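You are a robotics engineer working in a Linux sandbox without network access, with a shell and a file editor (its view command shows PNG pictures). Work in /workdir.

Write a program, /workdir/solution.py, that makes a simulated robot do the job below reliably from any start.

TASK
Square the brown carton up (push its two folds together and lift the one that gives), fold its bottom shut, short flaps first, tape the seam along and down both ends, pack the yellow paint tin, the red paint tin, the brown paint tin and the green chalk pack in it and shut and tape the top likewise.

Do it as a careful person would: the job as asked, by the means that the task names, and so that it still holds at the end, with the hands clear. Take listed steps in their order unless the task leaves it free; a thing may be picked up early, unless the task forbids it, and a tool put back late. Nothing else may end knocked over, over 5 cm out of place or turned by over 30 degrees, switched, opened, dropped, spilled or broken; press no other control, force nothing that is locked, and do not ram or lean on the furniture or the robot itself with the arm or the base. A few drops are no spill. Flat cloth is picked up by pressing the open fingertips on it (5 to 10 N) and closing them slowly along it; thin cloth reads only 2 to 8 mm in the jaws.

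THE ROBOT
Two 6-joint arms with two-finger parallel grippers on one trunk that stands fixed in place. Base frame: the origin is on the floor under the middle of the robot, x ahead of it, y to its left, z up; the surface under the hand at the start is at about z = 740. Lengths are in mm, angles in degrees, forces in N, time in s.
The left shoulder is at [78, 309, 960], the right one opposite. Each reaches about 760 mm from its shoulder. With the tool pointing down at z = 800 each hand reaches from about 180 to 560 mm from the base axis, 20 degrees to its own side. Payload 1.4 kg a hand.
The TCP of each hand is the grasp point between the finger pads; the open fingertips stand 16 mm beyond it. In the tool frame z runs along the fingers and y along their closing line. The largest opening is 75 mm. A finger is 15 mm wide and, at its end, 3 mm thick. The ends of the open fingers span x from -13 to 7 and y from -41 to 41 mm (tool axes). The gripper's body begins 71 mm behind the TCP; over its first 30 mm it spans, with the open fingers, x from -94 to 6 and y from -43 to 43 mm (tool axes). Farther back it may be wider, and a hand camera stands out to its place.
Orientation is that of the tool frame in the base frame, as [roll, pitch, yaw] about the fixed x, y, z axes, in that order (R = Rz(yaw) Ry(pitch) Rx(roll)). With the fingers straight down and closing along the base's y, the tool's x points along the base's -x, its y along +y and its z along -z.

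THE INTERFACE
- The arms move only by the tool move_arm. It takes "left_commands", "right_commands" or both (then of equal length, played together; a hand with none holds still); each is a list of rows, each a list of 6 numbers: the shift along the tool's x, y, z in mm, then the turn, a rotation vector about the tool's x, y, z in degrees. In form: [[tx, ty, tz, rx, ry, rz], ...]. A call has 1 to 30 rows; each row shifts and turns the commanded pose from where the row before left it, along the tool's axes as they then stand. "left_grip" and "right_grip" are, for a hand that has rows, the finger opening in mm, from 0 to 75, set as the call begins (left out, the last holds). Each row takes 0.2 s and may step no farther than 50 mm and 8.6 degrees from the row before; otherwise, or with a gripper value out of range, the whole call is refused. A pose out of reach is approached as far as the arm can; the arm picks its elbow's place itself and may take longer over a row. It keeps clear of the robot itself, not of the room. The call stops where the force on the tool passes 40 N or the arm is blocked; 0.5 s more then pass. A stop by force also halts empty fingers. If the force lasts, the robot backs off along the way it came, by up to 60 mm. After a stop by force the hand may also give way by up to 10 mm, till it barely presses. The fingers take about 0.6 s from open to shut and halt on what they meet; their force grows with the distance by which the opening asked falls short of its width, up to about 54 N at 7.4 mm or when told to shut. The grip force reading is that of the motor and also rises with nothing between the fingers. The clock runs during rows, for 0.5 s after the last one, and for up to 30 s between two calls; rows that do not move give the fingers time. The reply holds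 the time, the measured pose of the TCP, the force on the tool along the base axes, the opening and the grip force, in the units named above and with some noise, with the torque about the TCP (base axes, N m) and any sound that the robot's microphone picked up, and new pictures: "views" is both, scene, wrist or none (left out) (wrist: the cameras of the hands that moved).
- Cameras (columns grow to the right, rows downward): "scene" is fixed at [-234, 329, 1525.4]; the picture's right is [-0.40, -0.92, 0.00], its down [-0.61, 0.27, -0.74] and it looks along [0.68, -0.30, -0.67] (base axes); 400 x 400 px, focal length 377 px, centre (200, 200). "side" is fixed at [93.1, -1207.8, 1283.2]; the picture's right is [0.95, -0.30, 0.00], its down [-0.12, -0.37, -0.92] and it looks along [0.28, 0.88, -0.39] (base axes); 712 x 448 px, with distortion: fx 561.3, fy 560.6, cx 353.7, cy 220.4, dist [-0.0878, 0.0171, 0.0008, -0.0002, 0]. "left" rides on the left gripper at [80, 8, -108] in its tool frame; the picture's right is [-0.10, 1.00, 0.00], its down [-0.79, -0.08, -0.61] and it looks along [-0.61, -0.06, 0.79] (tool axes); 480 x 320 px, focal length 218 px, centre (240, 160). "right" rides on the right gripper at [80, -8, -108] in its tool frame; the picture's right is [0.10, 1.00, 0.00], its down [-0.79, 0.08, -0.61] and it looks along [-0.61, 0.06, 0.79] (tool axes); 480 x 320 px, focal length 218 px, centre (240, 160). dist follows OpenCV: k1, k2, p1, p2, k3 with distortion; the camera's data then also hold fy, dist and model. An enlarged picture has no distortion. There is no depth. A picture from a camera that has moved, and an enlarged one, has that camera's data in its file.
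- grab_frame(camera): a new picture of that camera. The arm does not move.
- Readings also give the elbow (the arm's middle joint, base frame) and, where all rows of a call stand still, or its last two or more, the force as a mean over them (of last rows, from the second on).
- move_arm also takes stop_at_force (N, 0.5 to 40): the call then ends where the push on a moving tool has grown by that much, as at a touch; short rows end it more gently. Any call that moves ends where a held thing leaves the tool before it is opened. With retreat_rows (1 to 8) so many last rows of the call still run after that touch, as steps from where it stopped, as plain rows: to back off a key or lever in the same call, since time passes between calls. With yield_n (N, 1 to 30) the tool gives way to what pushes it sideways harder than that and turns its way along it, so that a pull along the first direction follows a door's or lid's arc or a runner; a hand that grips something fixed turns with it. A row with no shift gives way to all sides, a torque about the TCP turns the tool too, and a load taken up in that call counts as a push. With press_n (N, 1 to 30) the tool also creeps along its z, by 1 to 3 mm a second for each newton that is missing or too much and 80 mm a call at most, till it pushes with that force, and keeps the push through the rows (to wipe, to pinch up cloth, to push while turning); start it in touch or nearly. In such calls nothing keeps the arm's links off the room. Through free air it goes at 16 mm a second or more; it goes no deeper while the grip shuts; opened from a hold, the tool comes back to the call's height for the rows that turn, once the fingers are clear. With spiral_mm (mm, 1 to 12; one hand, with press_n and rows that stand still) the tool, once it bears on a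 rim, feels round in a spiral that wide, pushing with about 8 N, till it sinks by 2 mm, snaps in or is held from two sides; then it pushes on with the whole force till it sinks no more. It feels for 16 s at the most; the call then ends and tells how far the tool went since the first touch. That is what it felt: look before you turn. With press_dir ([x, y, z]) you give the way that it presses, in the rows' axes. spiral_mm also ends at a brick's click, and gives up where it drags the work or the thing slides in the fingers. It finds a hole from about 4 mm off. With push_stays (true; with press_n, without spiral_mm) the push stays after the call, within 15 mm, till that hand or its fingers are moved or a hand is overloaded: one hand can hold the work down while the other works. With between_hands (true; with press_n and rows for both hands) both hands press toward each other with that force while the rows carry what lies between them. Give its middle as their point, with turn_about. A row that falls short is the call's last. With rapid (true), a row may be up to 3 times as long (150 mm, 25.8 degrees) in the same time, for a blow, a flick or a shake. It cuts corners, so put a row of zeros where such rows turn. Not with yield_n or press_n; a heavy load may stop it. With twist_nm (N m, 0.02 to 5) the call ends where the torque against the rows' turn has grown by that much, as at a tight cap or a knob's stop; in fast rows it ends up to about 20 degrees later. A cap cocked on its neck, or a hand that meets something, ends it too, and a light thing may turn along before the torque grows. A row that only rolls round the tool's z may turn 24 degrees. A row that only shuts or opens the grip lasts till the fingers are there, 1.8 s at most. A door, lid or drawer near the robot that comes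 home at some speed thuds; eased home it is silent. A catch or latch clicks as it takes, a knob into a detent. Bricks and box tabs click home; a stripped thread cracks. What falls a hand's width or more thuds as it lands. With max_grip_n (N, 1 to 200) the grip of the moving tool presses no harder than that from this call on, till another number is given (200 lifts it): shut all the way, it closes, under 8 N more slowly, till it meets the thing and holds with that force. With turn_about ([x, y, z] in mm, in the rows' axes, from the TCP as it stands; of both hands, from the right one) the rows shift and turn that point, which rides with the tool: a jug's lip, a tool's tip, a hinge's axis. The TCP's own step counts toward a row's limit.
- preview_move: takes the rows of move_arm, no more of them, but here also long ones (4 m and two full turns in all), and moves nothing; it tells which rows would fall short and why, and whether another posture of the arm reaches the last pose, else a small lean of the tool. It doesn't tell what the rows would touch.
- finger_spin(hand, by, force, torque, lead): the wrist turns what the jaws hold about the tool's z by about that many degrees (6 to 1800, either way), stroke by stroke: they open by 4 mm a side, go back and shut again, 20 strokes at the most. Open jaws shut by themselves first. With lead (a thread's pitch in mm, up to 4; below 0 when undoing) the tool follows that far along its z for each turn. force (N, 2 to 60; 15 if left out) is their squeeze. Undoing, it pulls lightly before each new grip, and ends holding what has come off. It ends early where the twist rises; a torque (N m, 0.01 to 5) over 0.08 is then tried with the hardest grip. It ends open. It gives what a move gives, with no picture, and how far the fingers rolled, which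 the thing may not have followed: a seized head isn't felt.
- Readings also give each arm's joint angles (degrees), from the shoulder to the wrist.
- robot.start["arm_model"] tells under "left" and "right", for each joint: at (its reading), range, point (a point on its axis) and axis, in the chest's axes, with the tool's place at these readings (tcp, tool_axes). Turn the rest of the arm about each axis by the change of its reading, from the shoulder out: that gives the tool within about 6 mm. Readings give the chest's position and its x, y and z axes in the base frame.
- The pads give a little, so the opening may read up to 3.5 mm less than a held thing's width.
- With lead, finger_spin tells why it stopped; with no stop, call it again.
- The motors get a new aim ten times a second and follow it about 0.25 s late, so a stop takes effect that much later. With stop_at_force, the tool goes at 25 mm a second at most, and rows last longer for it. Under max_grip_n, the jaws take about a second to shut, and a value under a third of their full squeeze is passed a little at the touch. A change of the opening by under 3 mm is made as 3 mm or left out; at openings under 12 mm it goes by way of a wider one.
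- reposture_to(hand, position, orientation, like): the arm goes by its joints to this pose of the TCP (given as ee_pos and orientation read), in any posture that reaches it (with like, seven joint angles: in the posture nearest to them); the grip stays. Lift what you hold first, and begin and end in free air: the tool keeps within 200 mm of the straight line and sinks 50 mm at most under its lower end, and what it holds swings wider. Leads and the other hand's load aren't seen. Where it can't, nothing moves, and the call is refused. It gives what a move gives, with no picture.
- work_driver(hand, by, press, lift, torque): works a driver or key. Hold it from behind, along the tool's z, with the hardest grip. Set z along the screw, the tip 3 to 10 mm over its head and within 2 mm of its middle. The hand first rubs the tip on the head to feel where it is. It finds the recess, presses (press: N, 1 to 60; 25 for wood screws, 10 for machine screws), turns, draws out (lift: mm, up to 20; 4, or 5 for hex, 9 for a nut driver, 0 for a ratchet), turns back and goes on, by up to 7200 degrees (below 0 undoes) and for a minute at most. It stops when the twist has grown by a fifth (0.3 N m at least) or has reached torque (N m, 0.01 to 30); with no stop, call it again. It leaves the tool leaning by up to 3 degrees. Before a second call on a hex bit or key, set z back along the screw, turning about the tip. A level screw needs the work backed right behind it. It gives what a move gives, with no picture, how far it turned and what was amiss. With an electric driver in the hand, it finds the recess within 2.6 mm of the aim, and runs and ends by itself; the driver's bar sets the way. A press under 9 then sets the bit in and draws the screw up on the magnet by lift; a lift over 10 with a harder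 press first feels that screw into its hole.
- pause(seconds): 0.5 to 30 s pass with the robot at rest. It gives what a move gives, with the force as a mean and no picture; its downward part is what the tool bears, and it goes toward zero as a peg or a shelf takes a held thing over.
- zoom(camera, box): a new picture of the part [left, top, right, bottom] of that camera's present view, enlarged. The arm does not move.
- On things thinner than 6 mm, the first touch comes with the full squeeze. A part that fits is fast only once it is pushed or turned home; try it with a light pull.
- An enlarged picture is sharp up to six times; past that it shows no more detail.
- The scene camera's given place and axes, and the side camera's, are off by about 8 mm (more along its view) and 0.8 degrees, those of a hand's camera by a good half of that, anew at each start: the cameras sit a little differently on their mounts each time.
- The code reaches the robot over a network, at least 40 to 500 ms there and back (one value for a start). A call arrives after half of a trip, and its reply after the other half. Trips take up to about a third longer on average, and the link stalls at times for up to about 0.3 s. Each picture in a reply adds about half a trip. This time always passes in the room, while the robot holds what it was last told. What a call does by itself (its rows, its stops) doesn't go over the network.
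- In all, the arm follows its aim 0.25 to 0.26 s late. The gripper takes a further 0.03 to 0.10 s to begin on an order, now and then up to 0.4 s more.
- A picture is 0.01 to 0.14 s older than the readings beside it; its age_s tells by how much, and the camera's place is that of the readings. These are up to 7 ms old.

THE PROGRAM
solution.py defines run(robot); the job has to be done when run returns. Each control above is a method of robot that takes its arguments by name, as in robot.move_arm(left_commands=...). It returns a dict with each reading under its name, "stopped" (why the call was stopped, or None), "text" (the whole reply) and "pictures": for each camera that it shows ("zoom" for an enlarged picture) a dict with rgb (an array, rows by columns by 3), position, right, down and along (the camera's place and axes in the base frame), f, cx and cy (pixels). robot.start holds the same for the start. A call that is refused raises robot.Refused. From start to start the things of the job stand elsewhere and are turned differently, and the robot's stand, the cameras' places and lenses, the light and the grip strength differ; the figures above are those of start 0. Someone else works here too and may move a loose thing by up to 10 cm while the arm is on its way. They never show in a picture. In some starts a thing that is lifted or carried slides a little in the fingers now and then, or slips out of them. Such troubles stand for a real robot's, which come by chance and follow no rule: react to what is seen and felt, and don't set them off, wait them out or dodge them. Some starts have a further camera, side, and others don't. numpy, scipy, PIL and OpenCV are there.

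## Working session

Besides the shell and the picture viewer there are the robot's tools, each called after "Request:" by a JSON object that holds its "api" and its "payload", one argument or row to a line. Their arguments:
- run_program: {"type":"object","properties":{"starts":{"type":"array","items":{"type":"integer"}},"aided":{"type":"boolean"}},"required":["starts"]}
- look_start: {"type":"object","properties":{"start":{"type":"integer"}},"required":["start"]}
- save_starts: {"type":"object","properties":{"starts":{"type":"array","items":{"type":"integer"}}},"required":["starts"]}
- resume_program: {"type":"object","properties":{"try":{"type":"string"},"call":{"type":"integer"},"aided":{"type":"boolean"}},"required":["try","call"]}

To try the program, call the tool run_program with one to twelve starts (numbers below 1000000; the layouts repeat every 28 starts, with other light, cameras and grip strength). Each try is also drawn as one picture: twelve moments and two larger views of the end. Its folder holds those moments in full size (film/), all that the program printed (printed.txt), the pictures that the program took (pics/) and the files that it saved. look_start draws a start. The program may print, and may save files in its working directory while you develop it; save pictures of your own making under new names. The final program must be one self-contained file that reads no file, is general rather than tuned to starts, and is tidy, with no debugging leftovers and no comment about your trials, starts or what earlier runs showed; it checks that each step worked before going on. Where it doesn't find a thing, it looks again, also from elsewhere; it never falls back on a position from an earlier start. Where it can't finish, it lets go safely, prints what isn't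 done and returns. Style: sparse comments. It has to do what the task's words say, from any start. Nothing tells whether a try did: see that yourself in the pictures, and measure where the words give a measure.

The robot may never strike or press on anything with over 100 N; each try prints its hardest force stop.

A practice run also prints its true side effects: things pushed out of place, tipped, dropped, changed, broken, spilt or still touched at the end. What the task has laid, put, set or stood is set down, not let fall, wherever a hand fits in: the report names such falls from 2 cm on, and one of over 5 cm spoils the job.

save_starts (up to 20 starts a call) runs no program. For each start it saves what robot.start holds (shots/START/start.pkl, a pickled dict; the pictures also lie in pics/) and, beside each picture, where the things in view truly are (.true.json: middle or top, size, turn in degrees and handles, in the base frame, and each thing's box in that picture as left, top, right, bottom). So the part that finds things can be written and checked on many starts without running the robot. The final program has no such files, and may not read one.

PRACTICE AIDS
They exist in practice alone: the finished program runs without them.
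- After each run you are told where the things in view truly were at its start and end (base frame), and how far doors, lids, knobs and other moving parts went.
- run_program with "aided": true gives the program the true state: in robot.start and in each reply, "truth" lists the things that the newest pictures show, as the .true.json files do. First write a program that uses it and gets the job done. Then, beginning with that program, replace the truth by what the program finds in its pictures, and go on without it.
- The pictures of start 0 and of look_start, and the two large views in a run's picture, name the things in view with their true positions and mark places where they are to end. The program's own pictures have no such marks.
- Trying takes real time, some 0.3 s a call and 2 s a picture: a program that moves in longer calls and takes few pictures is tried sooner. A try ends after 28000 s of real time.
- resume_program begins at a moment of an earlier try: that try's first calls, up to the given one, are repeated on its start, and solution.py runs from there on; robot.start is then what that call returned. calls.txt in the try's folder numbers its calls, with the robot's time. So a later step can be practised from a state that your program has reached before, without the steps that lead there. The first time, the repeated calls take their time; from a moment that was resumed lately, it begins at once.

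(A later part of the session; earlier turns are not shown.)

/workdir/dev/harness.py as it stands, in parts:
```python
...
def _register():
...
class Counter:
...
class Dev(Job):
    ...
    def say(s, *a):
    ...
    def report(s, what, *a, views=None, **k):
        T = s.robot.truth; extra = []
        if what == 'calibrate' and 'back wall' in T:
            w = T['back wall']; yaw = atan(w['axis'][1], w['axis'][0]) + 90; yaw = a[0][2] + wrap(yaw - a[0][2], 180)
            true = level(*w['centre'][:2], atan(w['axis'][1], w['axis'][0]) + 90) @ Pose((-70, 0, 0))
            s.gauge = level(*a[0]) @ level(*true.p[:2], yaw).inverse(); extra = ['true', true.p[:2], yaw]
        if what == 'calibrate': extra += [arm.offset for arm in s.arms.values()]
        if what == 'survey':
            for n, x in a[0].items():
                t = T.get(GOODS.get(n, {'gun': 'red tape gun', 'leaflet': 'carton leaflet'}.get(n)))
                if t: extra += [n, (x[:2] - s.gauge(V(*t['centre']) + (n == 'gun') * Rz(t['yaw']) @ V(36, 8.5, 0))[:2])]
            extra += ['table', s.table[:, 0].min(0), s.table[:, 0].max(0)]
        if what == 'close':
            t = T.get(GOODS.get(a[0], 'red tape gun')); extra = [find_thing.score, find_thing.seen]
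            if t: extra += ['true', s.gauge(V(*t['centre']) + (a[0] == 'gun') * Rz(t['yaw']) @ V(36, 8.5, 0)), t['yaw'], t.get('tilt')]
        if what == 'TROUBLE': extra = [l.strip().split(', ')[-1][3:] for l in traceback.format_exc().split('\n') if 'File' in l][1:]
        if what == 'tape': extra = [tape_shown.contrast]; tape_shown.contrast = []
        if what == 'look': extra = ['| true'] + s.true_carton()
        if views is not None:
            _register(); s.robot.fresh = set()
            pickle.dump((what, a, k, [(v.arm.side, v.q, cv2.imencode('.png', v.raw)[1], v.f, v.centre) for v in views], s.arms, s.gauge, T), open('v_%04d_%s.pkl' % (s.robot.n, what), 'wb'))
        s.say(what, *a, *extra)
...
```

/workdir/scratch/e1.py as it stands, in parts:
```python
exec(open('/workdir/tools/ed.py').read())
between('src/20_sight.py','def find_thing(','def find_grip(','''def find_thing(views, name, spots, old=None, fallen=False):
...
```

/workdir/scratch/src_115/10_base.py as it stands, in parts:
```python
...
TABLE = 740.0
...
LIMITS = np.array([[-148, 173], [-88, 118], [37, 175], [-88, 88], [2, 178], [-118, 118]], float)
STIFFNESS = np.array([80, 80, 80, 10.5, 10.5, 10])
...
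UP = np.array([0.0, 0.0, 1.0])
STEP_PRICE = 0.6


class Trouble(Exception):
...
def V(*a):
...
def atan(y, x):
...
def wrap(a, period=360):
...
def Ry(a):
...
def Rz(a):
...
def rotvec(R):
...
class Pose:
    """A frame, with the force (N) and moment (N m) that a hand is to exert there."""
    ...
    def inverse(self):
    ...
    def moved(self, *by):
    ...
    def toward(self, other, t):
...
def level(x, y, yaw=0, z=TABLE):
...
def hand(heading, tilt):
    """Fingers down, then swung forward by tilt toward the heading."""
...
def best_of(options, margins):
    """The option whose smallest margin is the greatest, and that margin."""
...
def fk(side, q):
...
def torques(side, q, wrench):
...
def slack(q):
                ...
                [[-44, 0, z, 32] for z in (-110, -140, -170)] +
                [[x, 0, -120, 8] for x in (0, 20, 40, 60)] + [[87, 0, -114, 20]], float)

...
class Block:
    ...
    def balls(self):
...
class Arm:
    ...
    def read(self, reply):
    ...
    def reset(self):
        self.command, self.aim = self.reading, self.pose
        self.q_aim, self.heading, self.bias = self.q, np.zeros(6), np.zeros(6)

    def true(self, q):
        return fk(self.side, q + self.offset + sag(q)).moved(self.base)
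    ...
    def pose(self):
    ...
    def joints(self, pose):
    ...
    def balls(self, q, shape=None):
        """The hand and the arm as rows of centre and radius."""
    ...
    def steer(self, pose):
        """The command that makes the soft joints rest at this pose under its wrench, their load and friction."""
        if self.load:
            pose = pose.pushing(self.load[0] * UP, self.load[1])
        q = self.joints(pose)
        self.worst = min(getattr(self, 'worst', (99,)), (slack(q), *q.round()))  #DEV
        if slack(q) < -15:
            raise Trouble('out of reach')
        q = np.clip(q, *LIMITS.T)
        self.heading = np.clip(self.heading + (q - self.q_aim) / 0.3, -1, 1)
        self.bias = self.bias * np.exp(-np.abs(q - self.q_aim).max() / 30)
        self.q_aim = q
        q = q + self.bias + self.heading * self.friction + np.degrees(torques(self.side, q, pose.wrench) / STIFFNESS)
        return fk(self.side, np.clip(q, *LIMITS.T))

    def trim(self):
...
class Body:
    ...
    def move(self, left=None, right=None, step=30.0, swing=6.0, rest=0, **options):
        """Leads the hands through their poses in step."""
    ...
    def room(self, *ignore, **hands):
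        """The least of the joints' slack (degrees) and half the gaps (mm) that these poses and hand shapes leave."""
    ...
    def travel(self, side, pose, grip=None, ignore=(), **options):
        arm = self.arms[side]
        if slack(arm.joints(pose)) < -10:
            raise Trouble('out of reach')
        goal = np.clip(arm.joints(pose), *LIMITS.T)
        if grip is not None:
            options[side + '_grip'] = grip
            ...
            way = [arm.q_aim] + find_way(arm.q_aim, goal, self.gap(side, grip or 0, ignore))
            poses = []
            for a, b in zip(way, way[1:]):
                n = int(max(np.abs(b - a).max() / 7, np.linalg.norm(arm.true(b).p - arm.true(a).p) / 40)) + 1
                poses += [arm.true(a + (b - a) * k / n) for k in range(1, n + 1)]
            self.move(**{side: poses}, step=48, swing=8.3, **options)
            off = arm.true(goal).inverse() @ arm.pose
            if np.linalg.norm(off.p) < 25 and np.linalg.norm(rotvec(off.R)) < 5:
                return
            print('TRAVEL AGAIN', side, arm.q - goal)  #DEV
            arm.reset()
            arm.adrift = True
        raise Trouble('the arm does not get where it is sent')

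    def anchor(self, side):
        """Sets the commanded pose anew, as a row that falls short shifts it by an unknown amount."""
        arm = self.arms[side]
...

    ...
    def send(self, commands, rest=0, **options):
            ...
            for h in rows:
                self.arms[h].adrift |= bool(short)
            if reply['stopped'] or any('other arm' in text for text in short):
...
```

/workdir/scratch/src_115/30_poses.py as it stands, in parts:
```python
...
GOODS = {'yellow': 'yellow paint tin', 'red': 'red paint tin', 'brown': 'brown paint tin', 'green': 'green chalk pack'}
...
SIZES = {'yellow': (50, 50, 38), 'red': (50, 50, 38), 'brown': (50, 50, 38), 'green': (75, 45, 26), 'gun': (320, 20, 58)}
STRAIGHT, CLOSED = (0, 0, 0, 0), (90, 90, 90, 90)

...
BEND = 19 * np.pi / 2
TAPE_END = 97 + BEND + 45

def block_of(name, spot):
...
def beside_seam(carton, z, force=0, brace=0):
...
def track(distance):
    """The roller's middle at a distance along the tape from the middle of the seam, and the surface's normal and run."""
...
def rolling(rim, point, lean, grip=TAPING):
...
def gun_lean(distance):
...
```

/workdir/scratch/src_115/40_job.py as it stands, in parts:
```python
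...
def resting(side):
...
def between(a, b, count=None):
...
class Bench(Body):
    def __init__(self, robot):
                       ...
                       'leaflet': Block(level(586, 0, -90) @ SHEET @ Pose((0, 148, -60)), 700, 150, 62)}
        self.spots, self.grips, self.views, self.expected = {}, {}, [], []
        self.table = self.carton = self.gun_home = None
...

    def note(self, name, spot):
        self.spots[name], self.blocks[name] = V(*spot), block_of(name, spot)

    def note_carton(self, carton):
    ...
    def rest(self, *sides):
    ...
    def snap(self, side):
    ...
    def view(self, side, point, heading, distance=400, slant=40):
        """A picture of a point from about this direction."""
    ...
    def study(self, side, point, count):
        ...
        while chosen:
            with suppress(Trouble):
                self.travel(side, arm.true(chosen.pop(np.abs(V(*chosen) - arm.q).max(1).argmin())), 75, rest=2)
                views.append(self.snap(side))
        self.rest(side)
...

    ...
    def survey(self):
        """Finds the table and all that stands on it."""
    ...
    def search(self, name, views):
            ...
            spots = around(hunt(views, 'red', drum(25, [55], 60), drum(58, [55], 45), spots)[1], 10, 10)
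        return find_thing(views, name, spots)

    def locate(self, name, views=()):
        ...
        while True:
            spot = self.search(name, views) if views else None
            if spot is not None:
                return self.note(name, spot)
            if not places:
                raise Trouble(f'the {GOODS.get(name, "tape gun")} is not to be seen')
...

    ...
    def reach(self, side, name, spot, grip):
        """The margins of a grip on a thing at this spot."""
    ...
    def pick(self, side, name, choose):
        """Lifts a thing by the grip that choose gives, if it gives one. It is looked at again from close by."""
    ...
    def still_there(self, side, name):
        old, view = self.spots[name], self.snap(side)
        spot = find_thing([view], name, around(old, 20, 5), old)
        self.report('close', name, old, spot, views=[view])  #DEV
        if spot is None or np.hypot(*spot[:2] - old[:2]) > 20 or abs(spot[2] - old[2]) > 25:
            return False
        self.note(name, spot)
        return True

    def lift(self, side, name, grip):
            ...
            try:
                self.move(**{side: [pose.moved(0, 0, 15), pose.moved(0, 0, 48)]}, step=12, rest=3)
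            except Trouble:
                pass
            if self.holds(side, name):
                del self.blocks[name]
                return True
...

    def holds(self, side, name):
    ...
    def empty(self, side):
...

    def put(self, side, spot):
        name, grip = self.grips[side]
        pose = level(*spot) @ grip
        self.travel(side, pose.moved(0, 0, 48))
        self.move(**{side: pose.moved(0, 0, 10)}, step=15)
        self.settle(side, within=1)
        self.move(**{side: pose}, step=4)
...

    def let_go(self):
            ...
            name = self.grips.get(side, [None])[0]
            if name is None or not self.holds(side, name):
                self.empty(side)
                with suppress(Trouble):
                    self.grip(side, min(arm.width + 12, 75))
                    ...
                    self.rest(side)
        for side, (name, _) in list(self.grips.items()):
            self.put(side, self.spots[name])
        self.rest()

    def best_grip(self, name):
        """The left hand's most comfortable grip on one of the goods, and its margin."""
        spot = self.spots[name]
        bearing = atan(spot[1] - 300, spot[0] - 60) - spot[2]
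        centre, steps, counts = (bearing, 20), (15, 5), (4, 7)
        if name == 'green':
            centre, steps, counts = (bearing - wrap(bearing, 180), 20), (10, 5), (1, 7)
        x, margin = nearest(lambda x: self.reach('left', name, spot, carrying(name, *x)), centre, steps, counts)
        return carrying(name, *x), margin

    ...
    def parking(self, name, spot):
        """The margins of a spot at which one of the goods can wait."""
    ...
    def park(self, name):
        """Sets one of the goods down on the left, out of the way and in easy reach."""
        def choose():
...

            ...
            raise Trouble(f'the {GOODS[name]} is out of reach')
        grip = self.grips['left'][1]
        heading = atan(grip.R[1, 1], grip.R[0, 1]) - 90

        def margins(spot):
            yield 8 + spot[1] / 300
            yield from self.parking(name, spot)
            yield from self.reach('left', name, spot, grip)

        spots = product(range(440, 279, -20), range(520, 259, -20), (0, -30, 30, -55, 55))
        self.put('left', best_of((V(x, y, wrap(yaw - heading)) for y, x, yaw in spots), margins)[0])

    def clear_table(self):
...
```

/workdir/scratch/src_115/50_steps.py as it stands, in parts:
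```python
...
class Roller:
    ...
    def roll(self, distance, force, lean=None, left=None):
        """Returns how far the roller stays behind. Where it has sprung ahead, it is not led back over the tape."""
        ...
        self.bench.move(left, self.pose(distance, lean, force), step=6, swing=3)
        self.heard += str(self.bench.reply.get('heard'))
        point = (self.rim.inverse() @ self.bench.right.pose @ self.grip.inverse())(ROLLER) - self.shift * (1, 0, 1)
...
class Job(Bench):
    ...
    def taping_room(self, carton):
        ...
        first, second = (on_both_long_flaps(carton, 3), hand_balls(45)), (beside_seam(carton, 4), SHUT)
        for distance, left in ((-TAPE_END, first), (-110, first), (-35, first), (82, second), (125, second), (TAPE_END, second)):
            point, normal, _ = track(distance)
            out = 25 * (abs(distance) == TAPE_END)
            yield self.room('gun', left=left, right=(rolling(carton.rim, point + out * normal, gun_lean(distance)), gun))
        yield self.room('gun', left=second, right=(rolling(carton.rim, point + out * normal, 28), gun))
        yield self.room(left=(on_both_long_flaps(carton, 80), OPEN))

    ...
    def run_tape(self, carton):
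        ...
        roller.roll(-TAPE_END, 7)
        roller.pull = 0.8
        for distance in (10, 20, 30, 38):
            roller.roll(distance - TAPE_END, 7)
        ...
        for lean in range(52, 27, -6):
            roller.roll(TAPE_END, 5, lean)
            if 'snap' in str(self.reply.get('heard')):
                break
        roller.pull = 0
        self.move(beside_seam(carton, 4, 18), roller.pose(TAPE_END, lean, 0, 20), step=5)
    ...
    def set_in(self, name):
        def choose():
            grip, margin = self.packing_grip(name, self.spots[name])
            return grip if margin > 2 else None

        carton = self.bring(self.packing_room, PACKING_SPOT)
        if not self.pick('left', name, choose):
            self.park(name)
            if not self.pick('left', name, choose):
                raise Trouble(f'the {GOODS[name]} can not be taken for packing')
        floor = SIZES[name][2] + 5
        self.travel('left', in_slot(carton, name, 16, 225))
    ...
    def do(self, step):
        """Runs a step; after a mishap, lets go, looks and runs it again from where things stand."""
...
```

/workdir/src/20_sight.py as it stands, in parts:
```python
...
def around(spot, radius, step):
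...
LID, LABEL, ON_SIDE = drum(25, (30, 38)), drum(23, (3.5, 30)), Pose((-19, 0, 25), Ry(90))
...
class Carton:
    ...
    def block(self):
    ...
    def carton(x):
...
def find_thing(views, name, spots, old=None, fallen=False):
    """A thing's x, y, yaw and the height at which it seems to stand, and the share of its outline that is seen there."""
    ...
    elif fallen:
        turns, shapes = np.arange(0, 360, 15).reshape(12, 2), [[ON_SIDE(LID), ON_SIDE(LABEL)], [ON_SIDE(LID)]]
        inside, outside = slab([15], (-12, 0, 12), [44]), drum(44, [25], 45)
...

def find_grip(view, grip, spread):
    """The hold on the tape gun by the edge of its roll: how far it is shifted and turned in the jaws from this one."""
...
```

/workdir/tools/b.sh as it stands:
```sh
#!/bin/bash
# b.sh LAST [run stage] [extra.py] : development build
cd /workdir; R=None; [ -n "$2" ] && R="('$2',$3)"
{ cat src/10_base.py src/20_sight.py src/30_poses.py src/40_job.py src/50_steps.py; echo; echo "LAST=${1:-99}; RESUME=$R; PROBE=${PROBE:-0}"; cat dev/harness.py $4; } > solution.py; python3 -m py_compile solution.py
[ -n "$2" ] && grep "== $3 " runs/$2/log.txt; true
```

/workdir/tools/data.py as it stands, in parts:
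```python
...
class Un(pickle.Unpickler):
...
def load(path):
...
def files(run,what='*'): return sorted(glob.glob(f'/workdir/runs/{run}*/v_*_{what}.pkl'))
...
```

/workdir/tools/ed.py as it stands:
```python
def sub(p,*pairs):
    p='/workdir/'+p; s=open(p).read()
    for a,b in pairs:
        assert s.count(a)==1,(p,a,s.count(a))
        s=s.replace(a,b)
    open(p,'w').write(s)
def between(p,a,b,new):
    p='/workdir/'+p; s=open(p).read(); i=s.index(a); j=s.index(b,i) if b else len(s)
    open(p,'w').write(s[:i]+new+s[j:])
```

```bash
cd /workdir; cat > scratch/e2.py <<'E'
exec(open('/workdir/tools/ed.py').read())
sub('src/10_base.py',
("STEP_PRICE = 0.6\n","STEP_PRICE = 0.6\nMOST_GIVE = 128  # a hand that stays much farther behind its command counts as blocked\n"),
("[[x, 0, -120, 8] for x in (0, 20, 40, 60)] + [[87, 0, -114, 20]], float)","[[x, 0, -120, 8] for x in (0, 20, 40, 60)] + [[87, y, -114, 20] for y in (-9, 9)], float)"),
('''        self.command, self.aim = self.reading, self.pose
        self.q_aim, self.heading, self.bias = self.q, np.zeros(6), np.zeros(6)
''','''        self.q_aim, self.heading, self.bias = self.q, np.zeros(6), np.zeros(6)
        self.aim, self.command = self.pose, self.steer(self.pose) if self.load else self.reading
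'''),
('''        q = q + self.bias + self.heading * self.friction + np.degrees(torques(self.side, q, pose.wrench) / STIFFNESS)
        return fk(self.side, np.clip(q, *LIMITS.T))
''','''        give = np.degrees(torques(self.side, q, pose.wrench) / STIFFNESS)
        give *= MOST_GIVE / max(MOST_GIVE, np.linalg.norm(fk(self.side, q + give).p - fk(self.side, q).p))
        return fk(self.side, np.clip(q + self.bias + self.heading * self.friction + give, *LIMITS.T))
'''),
('''            poses = []
            for a, b in zip(way, way[1:]):''','''            poses = [arm.aim]
            for a, b in zip(way, way[1:]):'''),
('''            self.move(**{side: poses}, step=48, swing=8.3, **options)
            off = arm.true(goal).inverse() @ arm.pose
            if np.linalg.norm(off.p) < 25 and np.linalg.norm(rotvec(off.R)) < 5:
                return
            print('TRAVEL AGAIN', side, arm.q - goal)  #DEV
            arm.reset()
            arm.adrift = True
        raise Trouble('the arm does not get where it is sent')
''','''            self.move(**{side: poses[1:]}, step=48, swing=8.3, **options)
            off = arm.true(goal).inverse() @ arm.pose
            if max(np.linalg.norm(off.p) / 5, np.linalg.norm(rotvec(off.R))) < (8 if arm.adrift else 5):
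                return
            print('TRAVEL AGAIN', side, arm.adrift, arm.q - goal)  #DEV
            if not arm.adrift:
                min(self.blocks.values(), key=lambda block: block.gap(arm.balls(arm.q))).half += 10
                self.move(**{side: poses[::-1]}, step=48, swing=8.3)
                raise Trouble("something is in the arm's way")
            arm.reset()
        raise Trouble('the arm does not get where it is sent')
'''),
('''"""Sets the commanded pose anew, as a row that falls short shifts it by an unknown amount."""''','''"""Sets the commanded pose anew, as a stop or a row that falls short shifts it by an unknown amount."""'''),
("self.arms[h].adrift |= bool(short)","self.arms[h].adrift |= bool(short or reply['stopped'])"),
)
sub('src/20_sight.py',
("turns, shapes = np.arange(0, 360, 15).reshape(12, 2), [[ON_SIDE(LID), ON_SIDE(LABEL)], [ON_SIDE(LID)]]",
 "turns = np.arange(0, 360, 15).reshape(12, 2) if old is None else []\n        shapes = [[ON_SIDE(LID), ON_SIDE(LABEL)], [ON_SIDE(LID)]]"),
('''def find_grip(''','''def make_out(views, name, spots, old=None):
    """A thing's spot, or None, and whether it is a tin that has fallen on its side."""
    spot, seen = find_thing(views, name, spots, old)
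    make_out.seen = [seen]  #DEV
    if seen < 0.62 and name not in ('gun', 'green'):
        lying, more = find_thing(views, name, spots, fallen=True)
        make_out.seen += [more]  #DEV
        if more > max(seen + 0.15, 0.5):
            return lying, True
    return spot if seen > 0.35 else None, False


def find_grip('''))
sub('src/30_poses.py',
("STRAIGHT, CLOSED =","RIGHTING = Pose((25, 0, 2), Ry(35)) @ Pose((-25, 0, 0)) @ ON_SIDE.inverse()  # a fallen tin, tipped past its balance\nSTRAIGHT, CLOSED ="))
sub('src/40_job.py',
("self.spots, self.grips, self.views, self.expected = {}, {}, [], []","self.spots, self.fallen, self.grips, self.views, self.expected = {}, {}, {}, [], []"),
('''    def note(self, name, spot):
        self.spots[name], self.blocks[name] = V(*spot), block_of(name, spot)
''','''    def note(self, name, spot, fallen=False):
        self.spots[name], self.blocks[name], self.fallen[name] = V(*spot), block_of(name, spot), fallen
'''),
('''            arm = self.arms[side]
            if arm.width < 70 or np.abs(arm.joints(resting(side)) - arm.q).max() > 3:
                self.travel(side, resting(side), 75)
''','''            arm = self.arms[side]
            if arm.width < 70 or np.abs(arm.joints(resting(side)) - arm.q).max() > 3:
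                self.travel(side, resting(side), None if side in self.grips else 75)
'''),
("        return find_thing(views, name, spots)\n","        return make_out(views, name, spots)\n"),
('''            spot = self.search(name, views) if views else None
            if spot is not None:
                return self.note(name, spot)
''','''            spot, fallen = self.search(name, views) if views else (None, False)
            if fallen:
                point, bearing = V(*spot[:2], TABLE + 25), atan(spot[1] - 300, spot[0] - 60)
                near = [view for swing in (-55, 0, 55) for view in self.view(side, point, bearing + swing, 260, 35)]
                spot, fallen = make_out(near, name, around(spot, 40, 5)) if near else (None, False)
                self.report('fallen', name, spot, fallen, make_out.seen, views=near)  #DEV
            if spot is not None:
                return self.note(name, spot, fallen)
'''),
('''        old, view = self.spots[name], self.snap(side)
        spot = find_thing([view], name, around(old, 20, 5), old)
        self.report('close', name, old, spot, views=[view])  #DEV
        if spot is None or np.hypot(*spot[:2] - old[:2]) > 20 or abs(spot[2] - old[2]) > 25:
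            return False
        self.note(name, spot)
        return True
''','''        old, views = self.spots[name], [self.snap(side)]
        if self.fallen[name]:
            spot, seen = find_thing(views, name, None, old, True)
            make_out.seen = [seen]  #DEV
            doubt = seen < 0.35
        else:
            spot, doubt = make_out(views, name, around(old, 20, 5), old)
        self.report('close', name, old, spot, doubt, views=views)  #DEV
        if doubt or spot is None or np.hypot(*spot[:2] - old[:2]) > 20 or abs(spot[2] - old[2]) > 25:
            return False
        self.note(name, spot, self.fallen[name])
        return True
'''),
('''            try:
                self.move(**{side: [pose.moved(0, 0, 15), pose.moved(0, 0, 48)]}, step=12, rest=3)
            except Trouble:
                pass
''','''            with suppress(Trouble):
                self.move(**{side: [pose.moved(0, 0, 15), pose.moved(0, 0, 48)]}, step=12)
'''),
('''        self.travel(side, pose.moved(0, 0, 48))
        self.move(**{side: pose.moved(0, 0, 10)}, step=15)
''','''        self.carry_low(side, pose.moved(0, 0, 48))
        self.move(**{side: pose.moved(0, 0, 10)}, step=15)
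'''),
('''    def put(self, side, spot):
''','''    def carry_low(self, side, goal):
        """Carries a thing straight and just over the others, where that way is clear."""
        arm, gap = self.arms[side], self.gap(side)
        start = Pose(arm.aim.p, arm.aim.R)
        for rise in (0, 25):
            way = [start.toward(goal, t).moved(0, 0, rise) for t in np.linspace(0, 1, 25)]
            postures = V(*map(arm.joints, way))
            if np.abs(np.diff(postures, axis=0)).max() < 12 and all(slack(q) > 1 and gap(q) > 18 for q in postures):
                self.report('low', rise)  #DEV
                return self.move(**{side: [way[0], way[-1], goal]}, step=22)
        self.report('low', 'no')  #DEV
        self.travel(side, goal)

    def put(self, side, spot):
'''),
('''        for side, (name, _) in list(self.grips.items()):
            self.put(side, self.spots[name])
''','''        for side, (name, _) in list(self.grips.items()):
            if self.arms[side].adrift:
                self.rest(side)
            self.put(side, self.spots[name])
'''),
('''        spot = self.spots[name]
        bearing = atan(spot[1] - 300, spot[0] - 60) - spot[2]
''','''        spot = self.spots[name]
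        if self.fallen[name]:
            grips = (Pose((0, 0, 25), hand(*x)) for x in ((0, -10), (180, 45), *product((0, 180), (10, 25, 40))))
            return best_of(grips, lambda grip: [3, *self.reach('left', name, spot, grip)])
        bearing = atan(spot[1] - 300, spot[0] - 60) - spot[2]
'''),
('''"""Sets one of the goods down on the left, out of the way and in easy reach."""''','''"""Sets one of the goods down on the left, out of the way, in easy reach and, if the grip allows it, upright."""'''),
('''        grip = self.grips['left'][1]
        heading = atan(grip.R[1, 1], grip.R[0, 1]) - 90

        def margins(spot):
            yield 8 + spot[1] / 300
            yield from self.parking(name, spot)
            yield from self.reach('left', name, spot, grip)

        spots = product(range(440, 279, -20), range(520, 259, -20), (0, -30, 30, -55, 55))
        self.put('left', best_of((V(x, y, wrap(yaw - heading)) for y, x, yaw in spots), margins)[0])
''','''        taken = self.grips['left'][1]
        heading = atan(taken.R[1, 1], taken.R[0, 1]) - 90
        spots = [V(x, y, wrap(yaw - heading)) for y, x, yaw in product(range(440, 279, -20), range(520, 259, -20), (0, -30, 30, -55, 55))]

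        def margins(spot):
            yield 8 + spot[1] / 300
            yield from self.parking(name, spot)
            yield from self.reach('left', name, spot, grip)

        for grip in [RIGHTING @ taken] * self.fallen[name] + [taken]:
            spot, margin = best_of(spots, margins)
            if margin > 0:
                break
        self.report('park', name, spot, margin, grip is not taken)  #DEV
        self.grips['left'] = name, grip
        self.put('left', spot)
'''),
)
sub('src/50_steps.py',
('''        for distance, left in ((-TAPE_END, first), (-110, first), (-35, first), (82, second), (125, second), (TAPE_END, second)):
            point, normal, _ = track(distance)
            out = 25 * (abs(distance) == TAPE_END)
            yield self.room('gun', left=left, right=(rolling(carton.rim, point + out * normal, gun_lean(distance)), gun))
        yield self.room('gun', left=second, right=(rolling(carton.rim, point + out * normal, 28), gun))
''','''        for distance, lean, out in ((-TAPE_END, 0, 25), (-110, 0, 0), (-35, 0, 0), (82, 52, 0), (125, 58, 0), (TAPE_END, 58, 0),
                                    (TAPE_END, 40, 25), (TAPE_END, 28, 25)):
            point, normal, _ = track(distance)
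            yield self.room('gun', left=first if distance < 0 else second, right=(rolling(carton.rim, point + out * normal, lean), gun))
'''),
("        roller.pull = 0\n        self.move(beside_seam(carton, 4, 18), roller","        roller.pull, lean = 0, min(lean, 40)\n        self.move(beside_seam(carton, 4, 18), roller"),
("            return grip if margin > 2 else None\n","            return grip if margin > 2 and not self.fallen[name] else None\n"),
('''        if not self.pick('left', name, choose):
            self.park(name)
            if not self.pick('left', name, choose):
                raise Trouble(f'the {GOODS[name]} can not be taken for packing')
''','''        for _ in range(4):
            if self.pick('left', name, choose):
                break
            self.park(name)
        else:
            raise Trouble(f'the {GOODS[name]} can not be taken for packing')
'''),
)
sub('dev/harness.py',("extra = [find_thing.score, find_thing.seen]","extra = [make_out.seen]"),
("        if what == 'close':\n","        if what in ('close', 'fallen'):\n"))
E
python3 scratch/e2.py; tools/b.sh 99; cat > scratch/t27.py <<'E'
exec(open('/workdir/tools/data.py').read())
fs=files('115_start62','close')+files('115_start56','close') if sys.argv[1]=='l' else files('11[1235]_','close')
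n=0; bad=0
for f in fs:
    what,a=Un(open(f,'rb')).load()[:2]
    if a[0] in('gun','green'): continue
    a,k,views,gauge,T=load(f)
    t=T[GOODS[a[0]]]; lying=t.get('tilt',0)>45
    if lying!=(sys.argv[1]=='l'): continue
    n+=1
    old=a[1]; s,fallen=make_out(views,a[0],around(old,20,5),old)
    if fallen!=lying: print(f[-27:-10],a[0],s,V(*make_out.seen)*100)
print(n)
E
python3 scratch/t27.py l & python3 scratch/t27.py u; wait; for d in runs/115_start*; do echo $d $(grep -E "roll.*(snap)" $d/log.txt | awk '{printf "%s:%s%s%s |",$1,$3,$4,$5; for(i=14;i<=NF;i++) printf " %s",$i; printf "; "}' | cut -c1-330); done
```

```text
15_start62/v_0089 yellow None [0. 0.]
15_start62/v_0096 yellow [535.3 254.6  -0.  740.4] [41.2 54.3]
15_start56/v_0927 yellow [235.2 340.    0.  739.3] [55.1 70. ]
84
689
runs/115_start48 539:[171.840.5. | -0. ] snap; 1040:[171.846.5. | -0. ] snap, rip;
runs/115_start56 614:[171.840.5. | ] snap;
runs/115_start57 569:[171.840.5. | ] snap; 1129:[171.840.5. | -0. ] snap;
runs/115_start58 517:[171.840.5. | -0. ] snap; 1038:[171.852.5. | -0. ] snap, rip;
runs/115_start60 526:[171.840.5. | -0. ] snap; 1019:[171.852.5. | -0. ] snap, rip, snap, rip;
runs/115_start61 509:[171.840.5. | -0. ] snap; 1021:[171.840.5. | ] snap;
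runs/115_start62 539:[171.840.5. | -0. ] snap;
runs/115_start64 515:[171.840.5. | -0. ] snap; 1027:[171.858.6. | -0. ] snap, rip; 1030:[171.840.5. | -0. ] snap;
runs/115_start66 518:[171.840.5. | -0. ] snap; 1042:[-171.80.7. | 0. 0.] rip, snap, rip; 1043:[-161.80.7. | -0. ] snap, rip; 1085:[171.852.5. | -0. ] snap, rip, snap, rip, snap, rip;
runs/115_start67 527:[171.840.5. | -0. ] snap; 1049:[171.840.5. | -0. ] snap;
runs/115_start68 514:[171.840.5. | ] snap; 1023:[-171.80.7. | 0. 0.] rip, snap, rip; 1024:[-161.80.7. | -0. ] snap, rip; 1067:[171.852.5. | ] snap, rip;
runs/115_start87 514:[171.840.5. | -0. ] snap; 1120:[171.852.5. | ] snap, rip, snap, rip;
```

```bash
cd /workdir; for s in 48 58 60 66 87; do echo == $s; n=$(grep -E "roll.*snap" runs/115_start$s/log.txt | tail -1 | cut -d' ' -f1); awk -v n=$n '$1>=n-4 && $1<=n+25' runs/115_start$s/log.txt | cut -c1-150; done
```

```text
== 48
1036 roll [155.  58.   6.] [0.8 0.4 1.6 0.8] [ 1.7  5.6 -0. ] 
1037 roll [164.  58.   6.] [0.4 0.2 1.9 0.9] [ 1.3  4.8 -0. ] 
1038 roll [171.8  58.    6. ] [0.9 0.1 1.5 0.9] [ 1.1  3.8 -0. ] rip
1039 roll [171.8  52.    5. ] [-3.1 -0.9  0.3  1. ] [ 1.   3.1 -0. ] 
1040   heard snap, rip
1040 roll [171.8  46.    5. ] [-4.1 -0.1 -0.9  0.7] [ 1.9  2.9 -0. ] snap, rip
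1056 close gun [ 385.1 -553.6   45.8  740.8] [ 382.8 -560.1   47.1  741.6] 0.87 0.95 true [ 386.8 -561.5  769. ] 46.00 0
1063 look [503 -1 -27.1 r0 s94 U90,90,90,90 L90,90,90,90] 0.97 | true [503.5  -0.9 792. ] y-26.6 t90 s87
== 58
1034 roll [146.  58.   6.] [ 0.2 -0.3  3.7  1. ] [ 4.9  5.2 -0. ] rip
1035 roll [155.  58.   6.] [1.7 0.4 3.8 1.1] [ 5.2  3.3 -0. ] 
1036 roll [164.  58.   6.] [0.  0.2 1.3 1.2] [ 4.8  1.4 -0. ] rip
1037 roll [171.8  58.    6. ] [-0.3  0.2  0.7  1.2] [ 4.6  0.7 -0. ] 
1038   heard snap, rip
1038 roll [171.8  52.    5. ] [-4.8 -1.1 -3.4  1.2] [ 4.4  0.4 -0. ] snap, rip
1054 close gun [ 372.6 -552.6   50.8  742.3] [ 370.6 -559.7   50.4  742.7] 0.88 0.95 true [ 377.2 -563.4  769. ] 49.00 0
1061 look [503 -1 -27.0 r0 s93 U90,90,90,90 L90,90,90,90] 0.91 | true [500.8  -1.  792. ] y-26.3 t90 s87
== 60
1015 roll [146.  58.   6.] [ 1.8 -0.4  1.9  1.1] [ 0.8  1.7 -0. ] 
1016 roll [155.  58.   6.] [1.7 0.3 1.6 1.3] [ 1.2  0.7 -0. ] rip
1017 roll [164.  58.   6.] [0.7 0.3 1.1 1.4] [ 0.9 -0.1 -0. ] 
1018 roll [171.8  58.    6. ] [0.3 0.3 1.3 1.5] [ 0.6 -0.6 -0. ] rip
1019   heard snap, rip, snap, rip
1019 roll [171.8  52.    5. ] [-4.  -0.8 -2.   1.5] [ 0.3 -1.3 -0. ] snap, rip, snap, rip
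1035 close gun [ 382.7 -553.4   46.3  740.5] [ 380.5 -556.5   47.2  741.3] 0.86 0.96 true [ 383.3 -555.9  769. ] 46.00 0
1042 look [474 -30 -34.1 r0 s93 U90,90,90,90 L90,90,90,90] 0.97 | true [472.5 -32.4 792. ] y-33.8 t90 s87
== 66
1081 roll [146.  58.   6.] [ 1.1 -0.1  5.2  0.5] [ 1.5  4.8 -0. ] rip
1082 roll [155.  58.   6.] [2.  0.7 5.  0.6] [ 1.6  2.2 -0. ] 
1083 roll [164.  58.   6.] [2.7 0.3 2.  0.8] [ 0.9 -0.2 -0. ] 
1084 roll [171.8  58.    6. ] [-1.6  0.2 -0.9  1. ] [ 0.6 -1.3 -0. ] rip
1085   heard snap, rip, snap, rip, snap, rip
1085 roll [171.8  52.    5. ] [-4.  -1.  -1.8  0.9] [ 0.4 -0.8 -0. ] snap, rip, snap, rip, snap, rip
1099 close gun [ 384.9 -582.6   44.5  743.1] [ 386.3 -583.1   44.8  745. ] 0.87 0.89 true [ 385.9 -583.4  769. ] 44.00 0
1106 look [503 -31 -29.3 r0 s94 U90,90,90,90 L90,90,90,90] 0.97 | true [504.2 -32.5 792. ] y-29.2 t90 s87
1109 tape (1.00 1.00 1.00) [503 -31 -29.3 r0 s94 U90,90,90,90 L90,90,90,90] ((0.59 0.75) (0.63 0.69) (0.37 0.39) (0.16 0.19))
1109 == 14 put the tape gun back t2154 real 4371 cpu 49
== 87
1116 roll [146.  58.   6.] [2.5 0.1 2.1 1.1] [-0.1  5.5 -0. ] 
1117 roll [155.  58.   6.] [2.4 0.  2.1 1.3] [-0.2  4.5 -0. ] rip
1118 roll [164.  58.   6.] [ 1.3 -0.2  0.8  1.5] [-0.2  3.4 -0. ] 
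1119 roll [171.8  58.    6. ] [0.1 0.3 0.3 1.6] [-0.1  3.  -0. ] rip
1120   heard snap, rip, snap, rip
1120 roll [171.8  52.    5. ] [-3.7 -0.6 -1.9  1.6] [-0.4  2.9 -0. ] snap, rip, snap, rip
1136 close gun [ 454.8 -559.2   38.1  742.3] [ 456.2 -565.6   37.8  741.7] 0.83 0.90 true [ 459.  -564.3  769. ] 37.00 0
1144 look [505 -61 -27.3 r0 s93 U90,90,90,90 L90,90,90,90] 0.95 | true [504.2 -61.4 792. ] y-27.6 t90 s87
```

```bash
cd /workdir; cat > scratch/e3.py <<'E'
exec(open('/workdir/tools/ed.py').read())
sub('src/30_poses.py',("TAPE_END = 97 + BEND + 45","TAPE_END = 97 + BEND + 43"))
sub('src/50_steps.py',('''            roller.roll(TAPE_END, 5, lean)
            if 'snap' in str(self.reply.get('heard')):
                break
''','''            roller.roll(TAPE_END - 3, 5, lean)
            if lean < 45 and roller.heard.endswith('snap'):
                break
'''),("self.heard += str(self.bench.reply.get('heard'))","self.heard += str(self.bench.reply.get('heard') or '')"))
sub('src/20_sight.py',("if more > max(seen + 0.15, 0.5):","if more > max(seen + 0.1, 0.5):"))
E
python3 scratch/e3.py; grep -h "heard" runs/115_start57/log.txt | awk '{$1="";print}' | sort | uniq -c; grep -h -B3 -A2 -E "roll \[171.8  40" runs/115_start57/log.txt | cut -c1-120; (python3 tools/mock.py low 15 0 1 2 3 4 5 6 7 8 9 10 11 12 13 > scratch/m1.txt & python3 tools/mock.py low 15 14 15 16 17 18 19 20 21 22 23 24 25 26 27 > scratch/m2.txt; wait); cat scratch/m1.txt scratch/m2.txt | cut -c1-170
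```

```text
      2  heard snap
567 roll [171.8  52.    5. ] [-0.2 -1.7 -0.9  0.8] [-2.5 -1.7 -0. ] 
568 roll [171.8  46.    5. ] [-1.  -0.3  0.8  0.8] [-0.8 -1.3 -0. ] 
569   heard snap
569 roll [171.8  40.    5. ] [0.3 1.1 0.5 0.7] [-0.5 -1.7 -0. ] snap
585 close gun [ 356.  -559.6   43.7  738.9] [ 352.7 -563.9   44.4  740.9] 0.77 0.92 true [ 355.2 -563.6  769. ] 44.00 0
592 look [459 -61 -25.7 r0 s87 U90,90,90,90 L1,1,1,0] 0.90 | true [456.9 -63.  861. ] y-25.5 t90 s87
--
1127 roll [171.8  52.    5. ] [-1.6 -1.5 -0.2  0.5] [-1.2 -6.1 -0. ] 
1128 roll [171.8  46.    5. ] [-0.8 -0.3  0.3  0.3] [ 0.3 -6.  -0. ] 
1129   heard snap
1129 roll [171.8  40.    5. ] [-0.3 -0.2  1.   0.3] [ 0.6 -6.1 -0. ] snap
1145 close gun [ 355.2 -562.7   44.2  738.6] [ 354.3 -563.3   45.   740.5] 0.77 0.91 true [ 356.6 -563.2  769. ] 45.00 0
1152 look [475 -30 -34.5 r0 s92 U90,90,90,90 L90,90,90,90] 0.93 | true [473.2 -31.2 792. ] y-34.5 t90 s87
start 0
   low 0
   low 25
   low 25
   low 0
   low 0
   low no
   low no
   low 0
  calls 637 cpu 30
start 1
   low 0
   low 0
   low 0
   low 25
   low 0
   low no
   low no
   low 0
  calls 608 cpu 22
start 2
   low 0
   low 25
   low 0
   low 0
   low 0
   low no
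   low no
   low 0
  calls 599 cpu 23
start 3
   low 0
   low 25
   low 0
   low 25
   3 station short_flaps_room [450   0 -96] 0.1 0.1
   3 station short_flaps_room [450   0 -96] 0.1 0.1
   low no
   7 station packing_room [475 100 -30] 1.9 1.9
   LIMIT 7 left [-3. 23. 61. 34. 85. 82. 83.]
   low 0
   low no
   low 0
  calls 638 cpu 44
start 4
   low 0
   low 25
   low 25
   low 0
   low 0
   low no
   low no
   low 0
  calls 602 cpu 19
start 5
   low 0
   low 25
   low 25
   low 0
   low no
   low no
   low 0
  calls 590 cpu 20
start 6
   low 0
   low 25
   low 25
   low no
   low no
   low 0
  calls 555 cpu 22
start 7
   low 0
   low 0
   low 0
   low 25
   low 0
   low no
   low no
   low 0
  calls 604 cpu 25
start 8
   low 0
   low 0
   low 0
   low 0
   low 0
   low no
   low no
   low 0
  calls 598 cpu 20
start 9
   low 0
   low 25
   low 25
   low 0
   low 0
   low no
   low no
   low 0
  calls 601 cpu 25
start 10
   low 0
   low 0
   low 0
   low 0
   low 25
   low no
   low no
   low 0
  calls 632 cpu 24
start 11
   low 0
   low 25
   low 0
   low 0
   low 0
   low no
   low no
   low 0
  calls 602 cpu 23
start 12
   low 0
   low 0
   low 0
   low 0
   low no
   low no
   low 0
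  calls 588 cpu 23
start 13
   low 0
   low 0
   low no
   low 0
   low 25
   low no
   low no
   low 0
  calls 603 cpu 20
start 14
   low 0
   low 0
   low 0
   0 rake green
   low 25
   low no
   low 0
   low no
   low 0
  calls 601 cpu 21
start 15
   low 0
   low 25
   low 0
   low 0
   low no
   low no
   low no
   low 0
  calls 631 cpu 24
start 16
   low 0
   low 0
   low 0
   low 0
   low 25
   low no
   low no
   low 0
  calls 646 cpu 24
start 17
   low 0
   low 0
   low 0
   low 0
   low no
   low no
  calls 577 cpu 20
start 18
   low 0
   low 25
   low 0
   low 0
   low 0
   low no
   low no
   low 0
  calls 602 cpu 19
start 19
   low 0
   low 0
   low 0
   low 0
   low 25
   low no
   low no
   low 0
  calls 641 cpu 25
start 20
   low 0
   low 25
   low 0
   low 25
   low 0
   low no
   low no
   low 0
  calls 609 cpu 20
start 21
   low 0
   low 0
   low 0
   low 0
   low no
   low no
   low no
   low 0
  calls 645 cpu 23
start 22
   low 0
   low 0
   low 0
   low 0
   0 rake green
   low 25
   low no
   low no
   low 0
  calls 582 cpu 23
start 23
   low 0
   low 25
   low 0
   low 0
   low 25
   low no
   low no
   low 0
  calls 604 cpu 23
start 24
   low 0
   low 0
   low 0
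   low 0
   low 0
   low no
   low no
   low 0
  calls 602 cpu 21
start 25
   low 0
   low 0
   low no
   low 0
   low no
   low 0
  calls 555 cpu 20
start 26
   low 0
   low 0
   low 0
   low no
   low 25
   low no
   low 0
  calls 586 cpu 20
start 27
   low 0
   low 25
   low 0
   low no
   low no
   low no
   low 0
  calls 590 cpu 21
```

```bash
cd /workdir; cat > scratch/e4.py <<'E'
exec(open('/workdir/tools/ed.py').read())
between('src/40_job.py',"            if name is None or not self.holds(side, name):\n                self.empty(side)\n","            self.put(side, self.spots[name])\n",'''            with suppress(Trouble):
                if name is None or not self.holds(side, name):
                    self.empty(side)
                    self.grip(side, min(arm.width + 12, 75))
                for room in (25, 0, 0):
                    if self.gap(side)(arm.q) < room:
                        self.move(**{side: (arm.aim @ Pose((0, 0, -40))).moved(0, 0, 30)}, step=12)
                if side not in self.grips or arm.adrift:
                    self.rest(side)
        for side, (name, _) in list(self.grips.items()):
''')
E
python3 scratch/e4.py; cat > scratch/x_tip.py <<'E'
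def run(robot):
    _register(); job = Dev(Counter(robot))
    import builtins; globals()['print'] = lambda *a, **k: job.say(*a)
    job.rest(); job.survey(); job.clear_table()
    rng = np.random.default_rng(int(abs(job.carton.x * 100)))
    for name in ('yellow', 'red', 'brown'):
        spot = job.spots[name]; away = rng.random() < 0.5
        bearing = atan(spot[1] - 300, spot[0] - 60) - spot[2]
        grip = Pose((0, 0, 22), hand(bearing, 45 if away else -12))
        job.pick('left', name, lambda: grip)
        T = Pose((0, 0, 36), Ry(62 if away else -60)) @ Pose((0, 0, -19)) @ Pose((0, 0, 0), Rz(-bearing))
        at = V(400, 130, -25 + (rng.uniform(-90, 90) if away else rng.uniform(-50, 50)))
        pose = level(*at) @ T @ grip
        job.say('TIP', name, away, at)
        job.travel('left', pose.moved(0, 0, 60)); job.move(left=pose, step=10); job.empty('left'); job.grip('left', 75)
        job.move(left=pose @ Pose((0, 0, -70))); job.note(name, at); job.rest()
        for _ in range(3):
            job.do(lambda: job.park(name))
            job.say('AFTER', name, job.spots[name], job.fallen[name])
            if not job.fallen[name]: break
E
tools/b.sh 99 "" "" scratch/x_tip.py
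```

```text
(no output)
```

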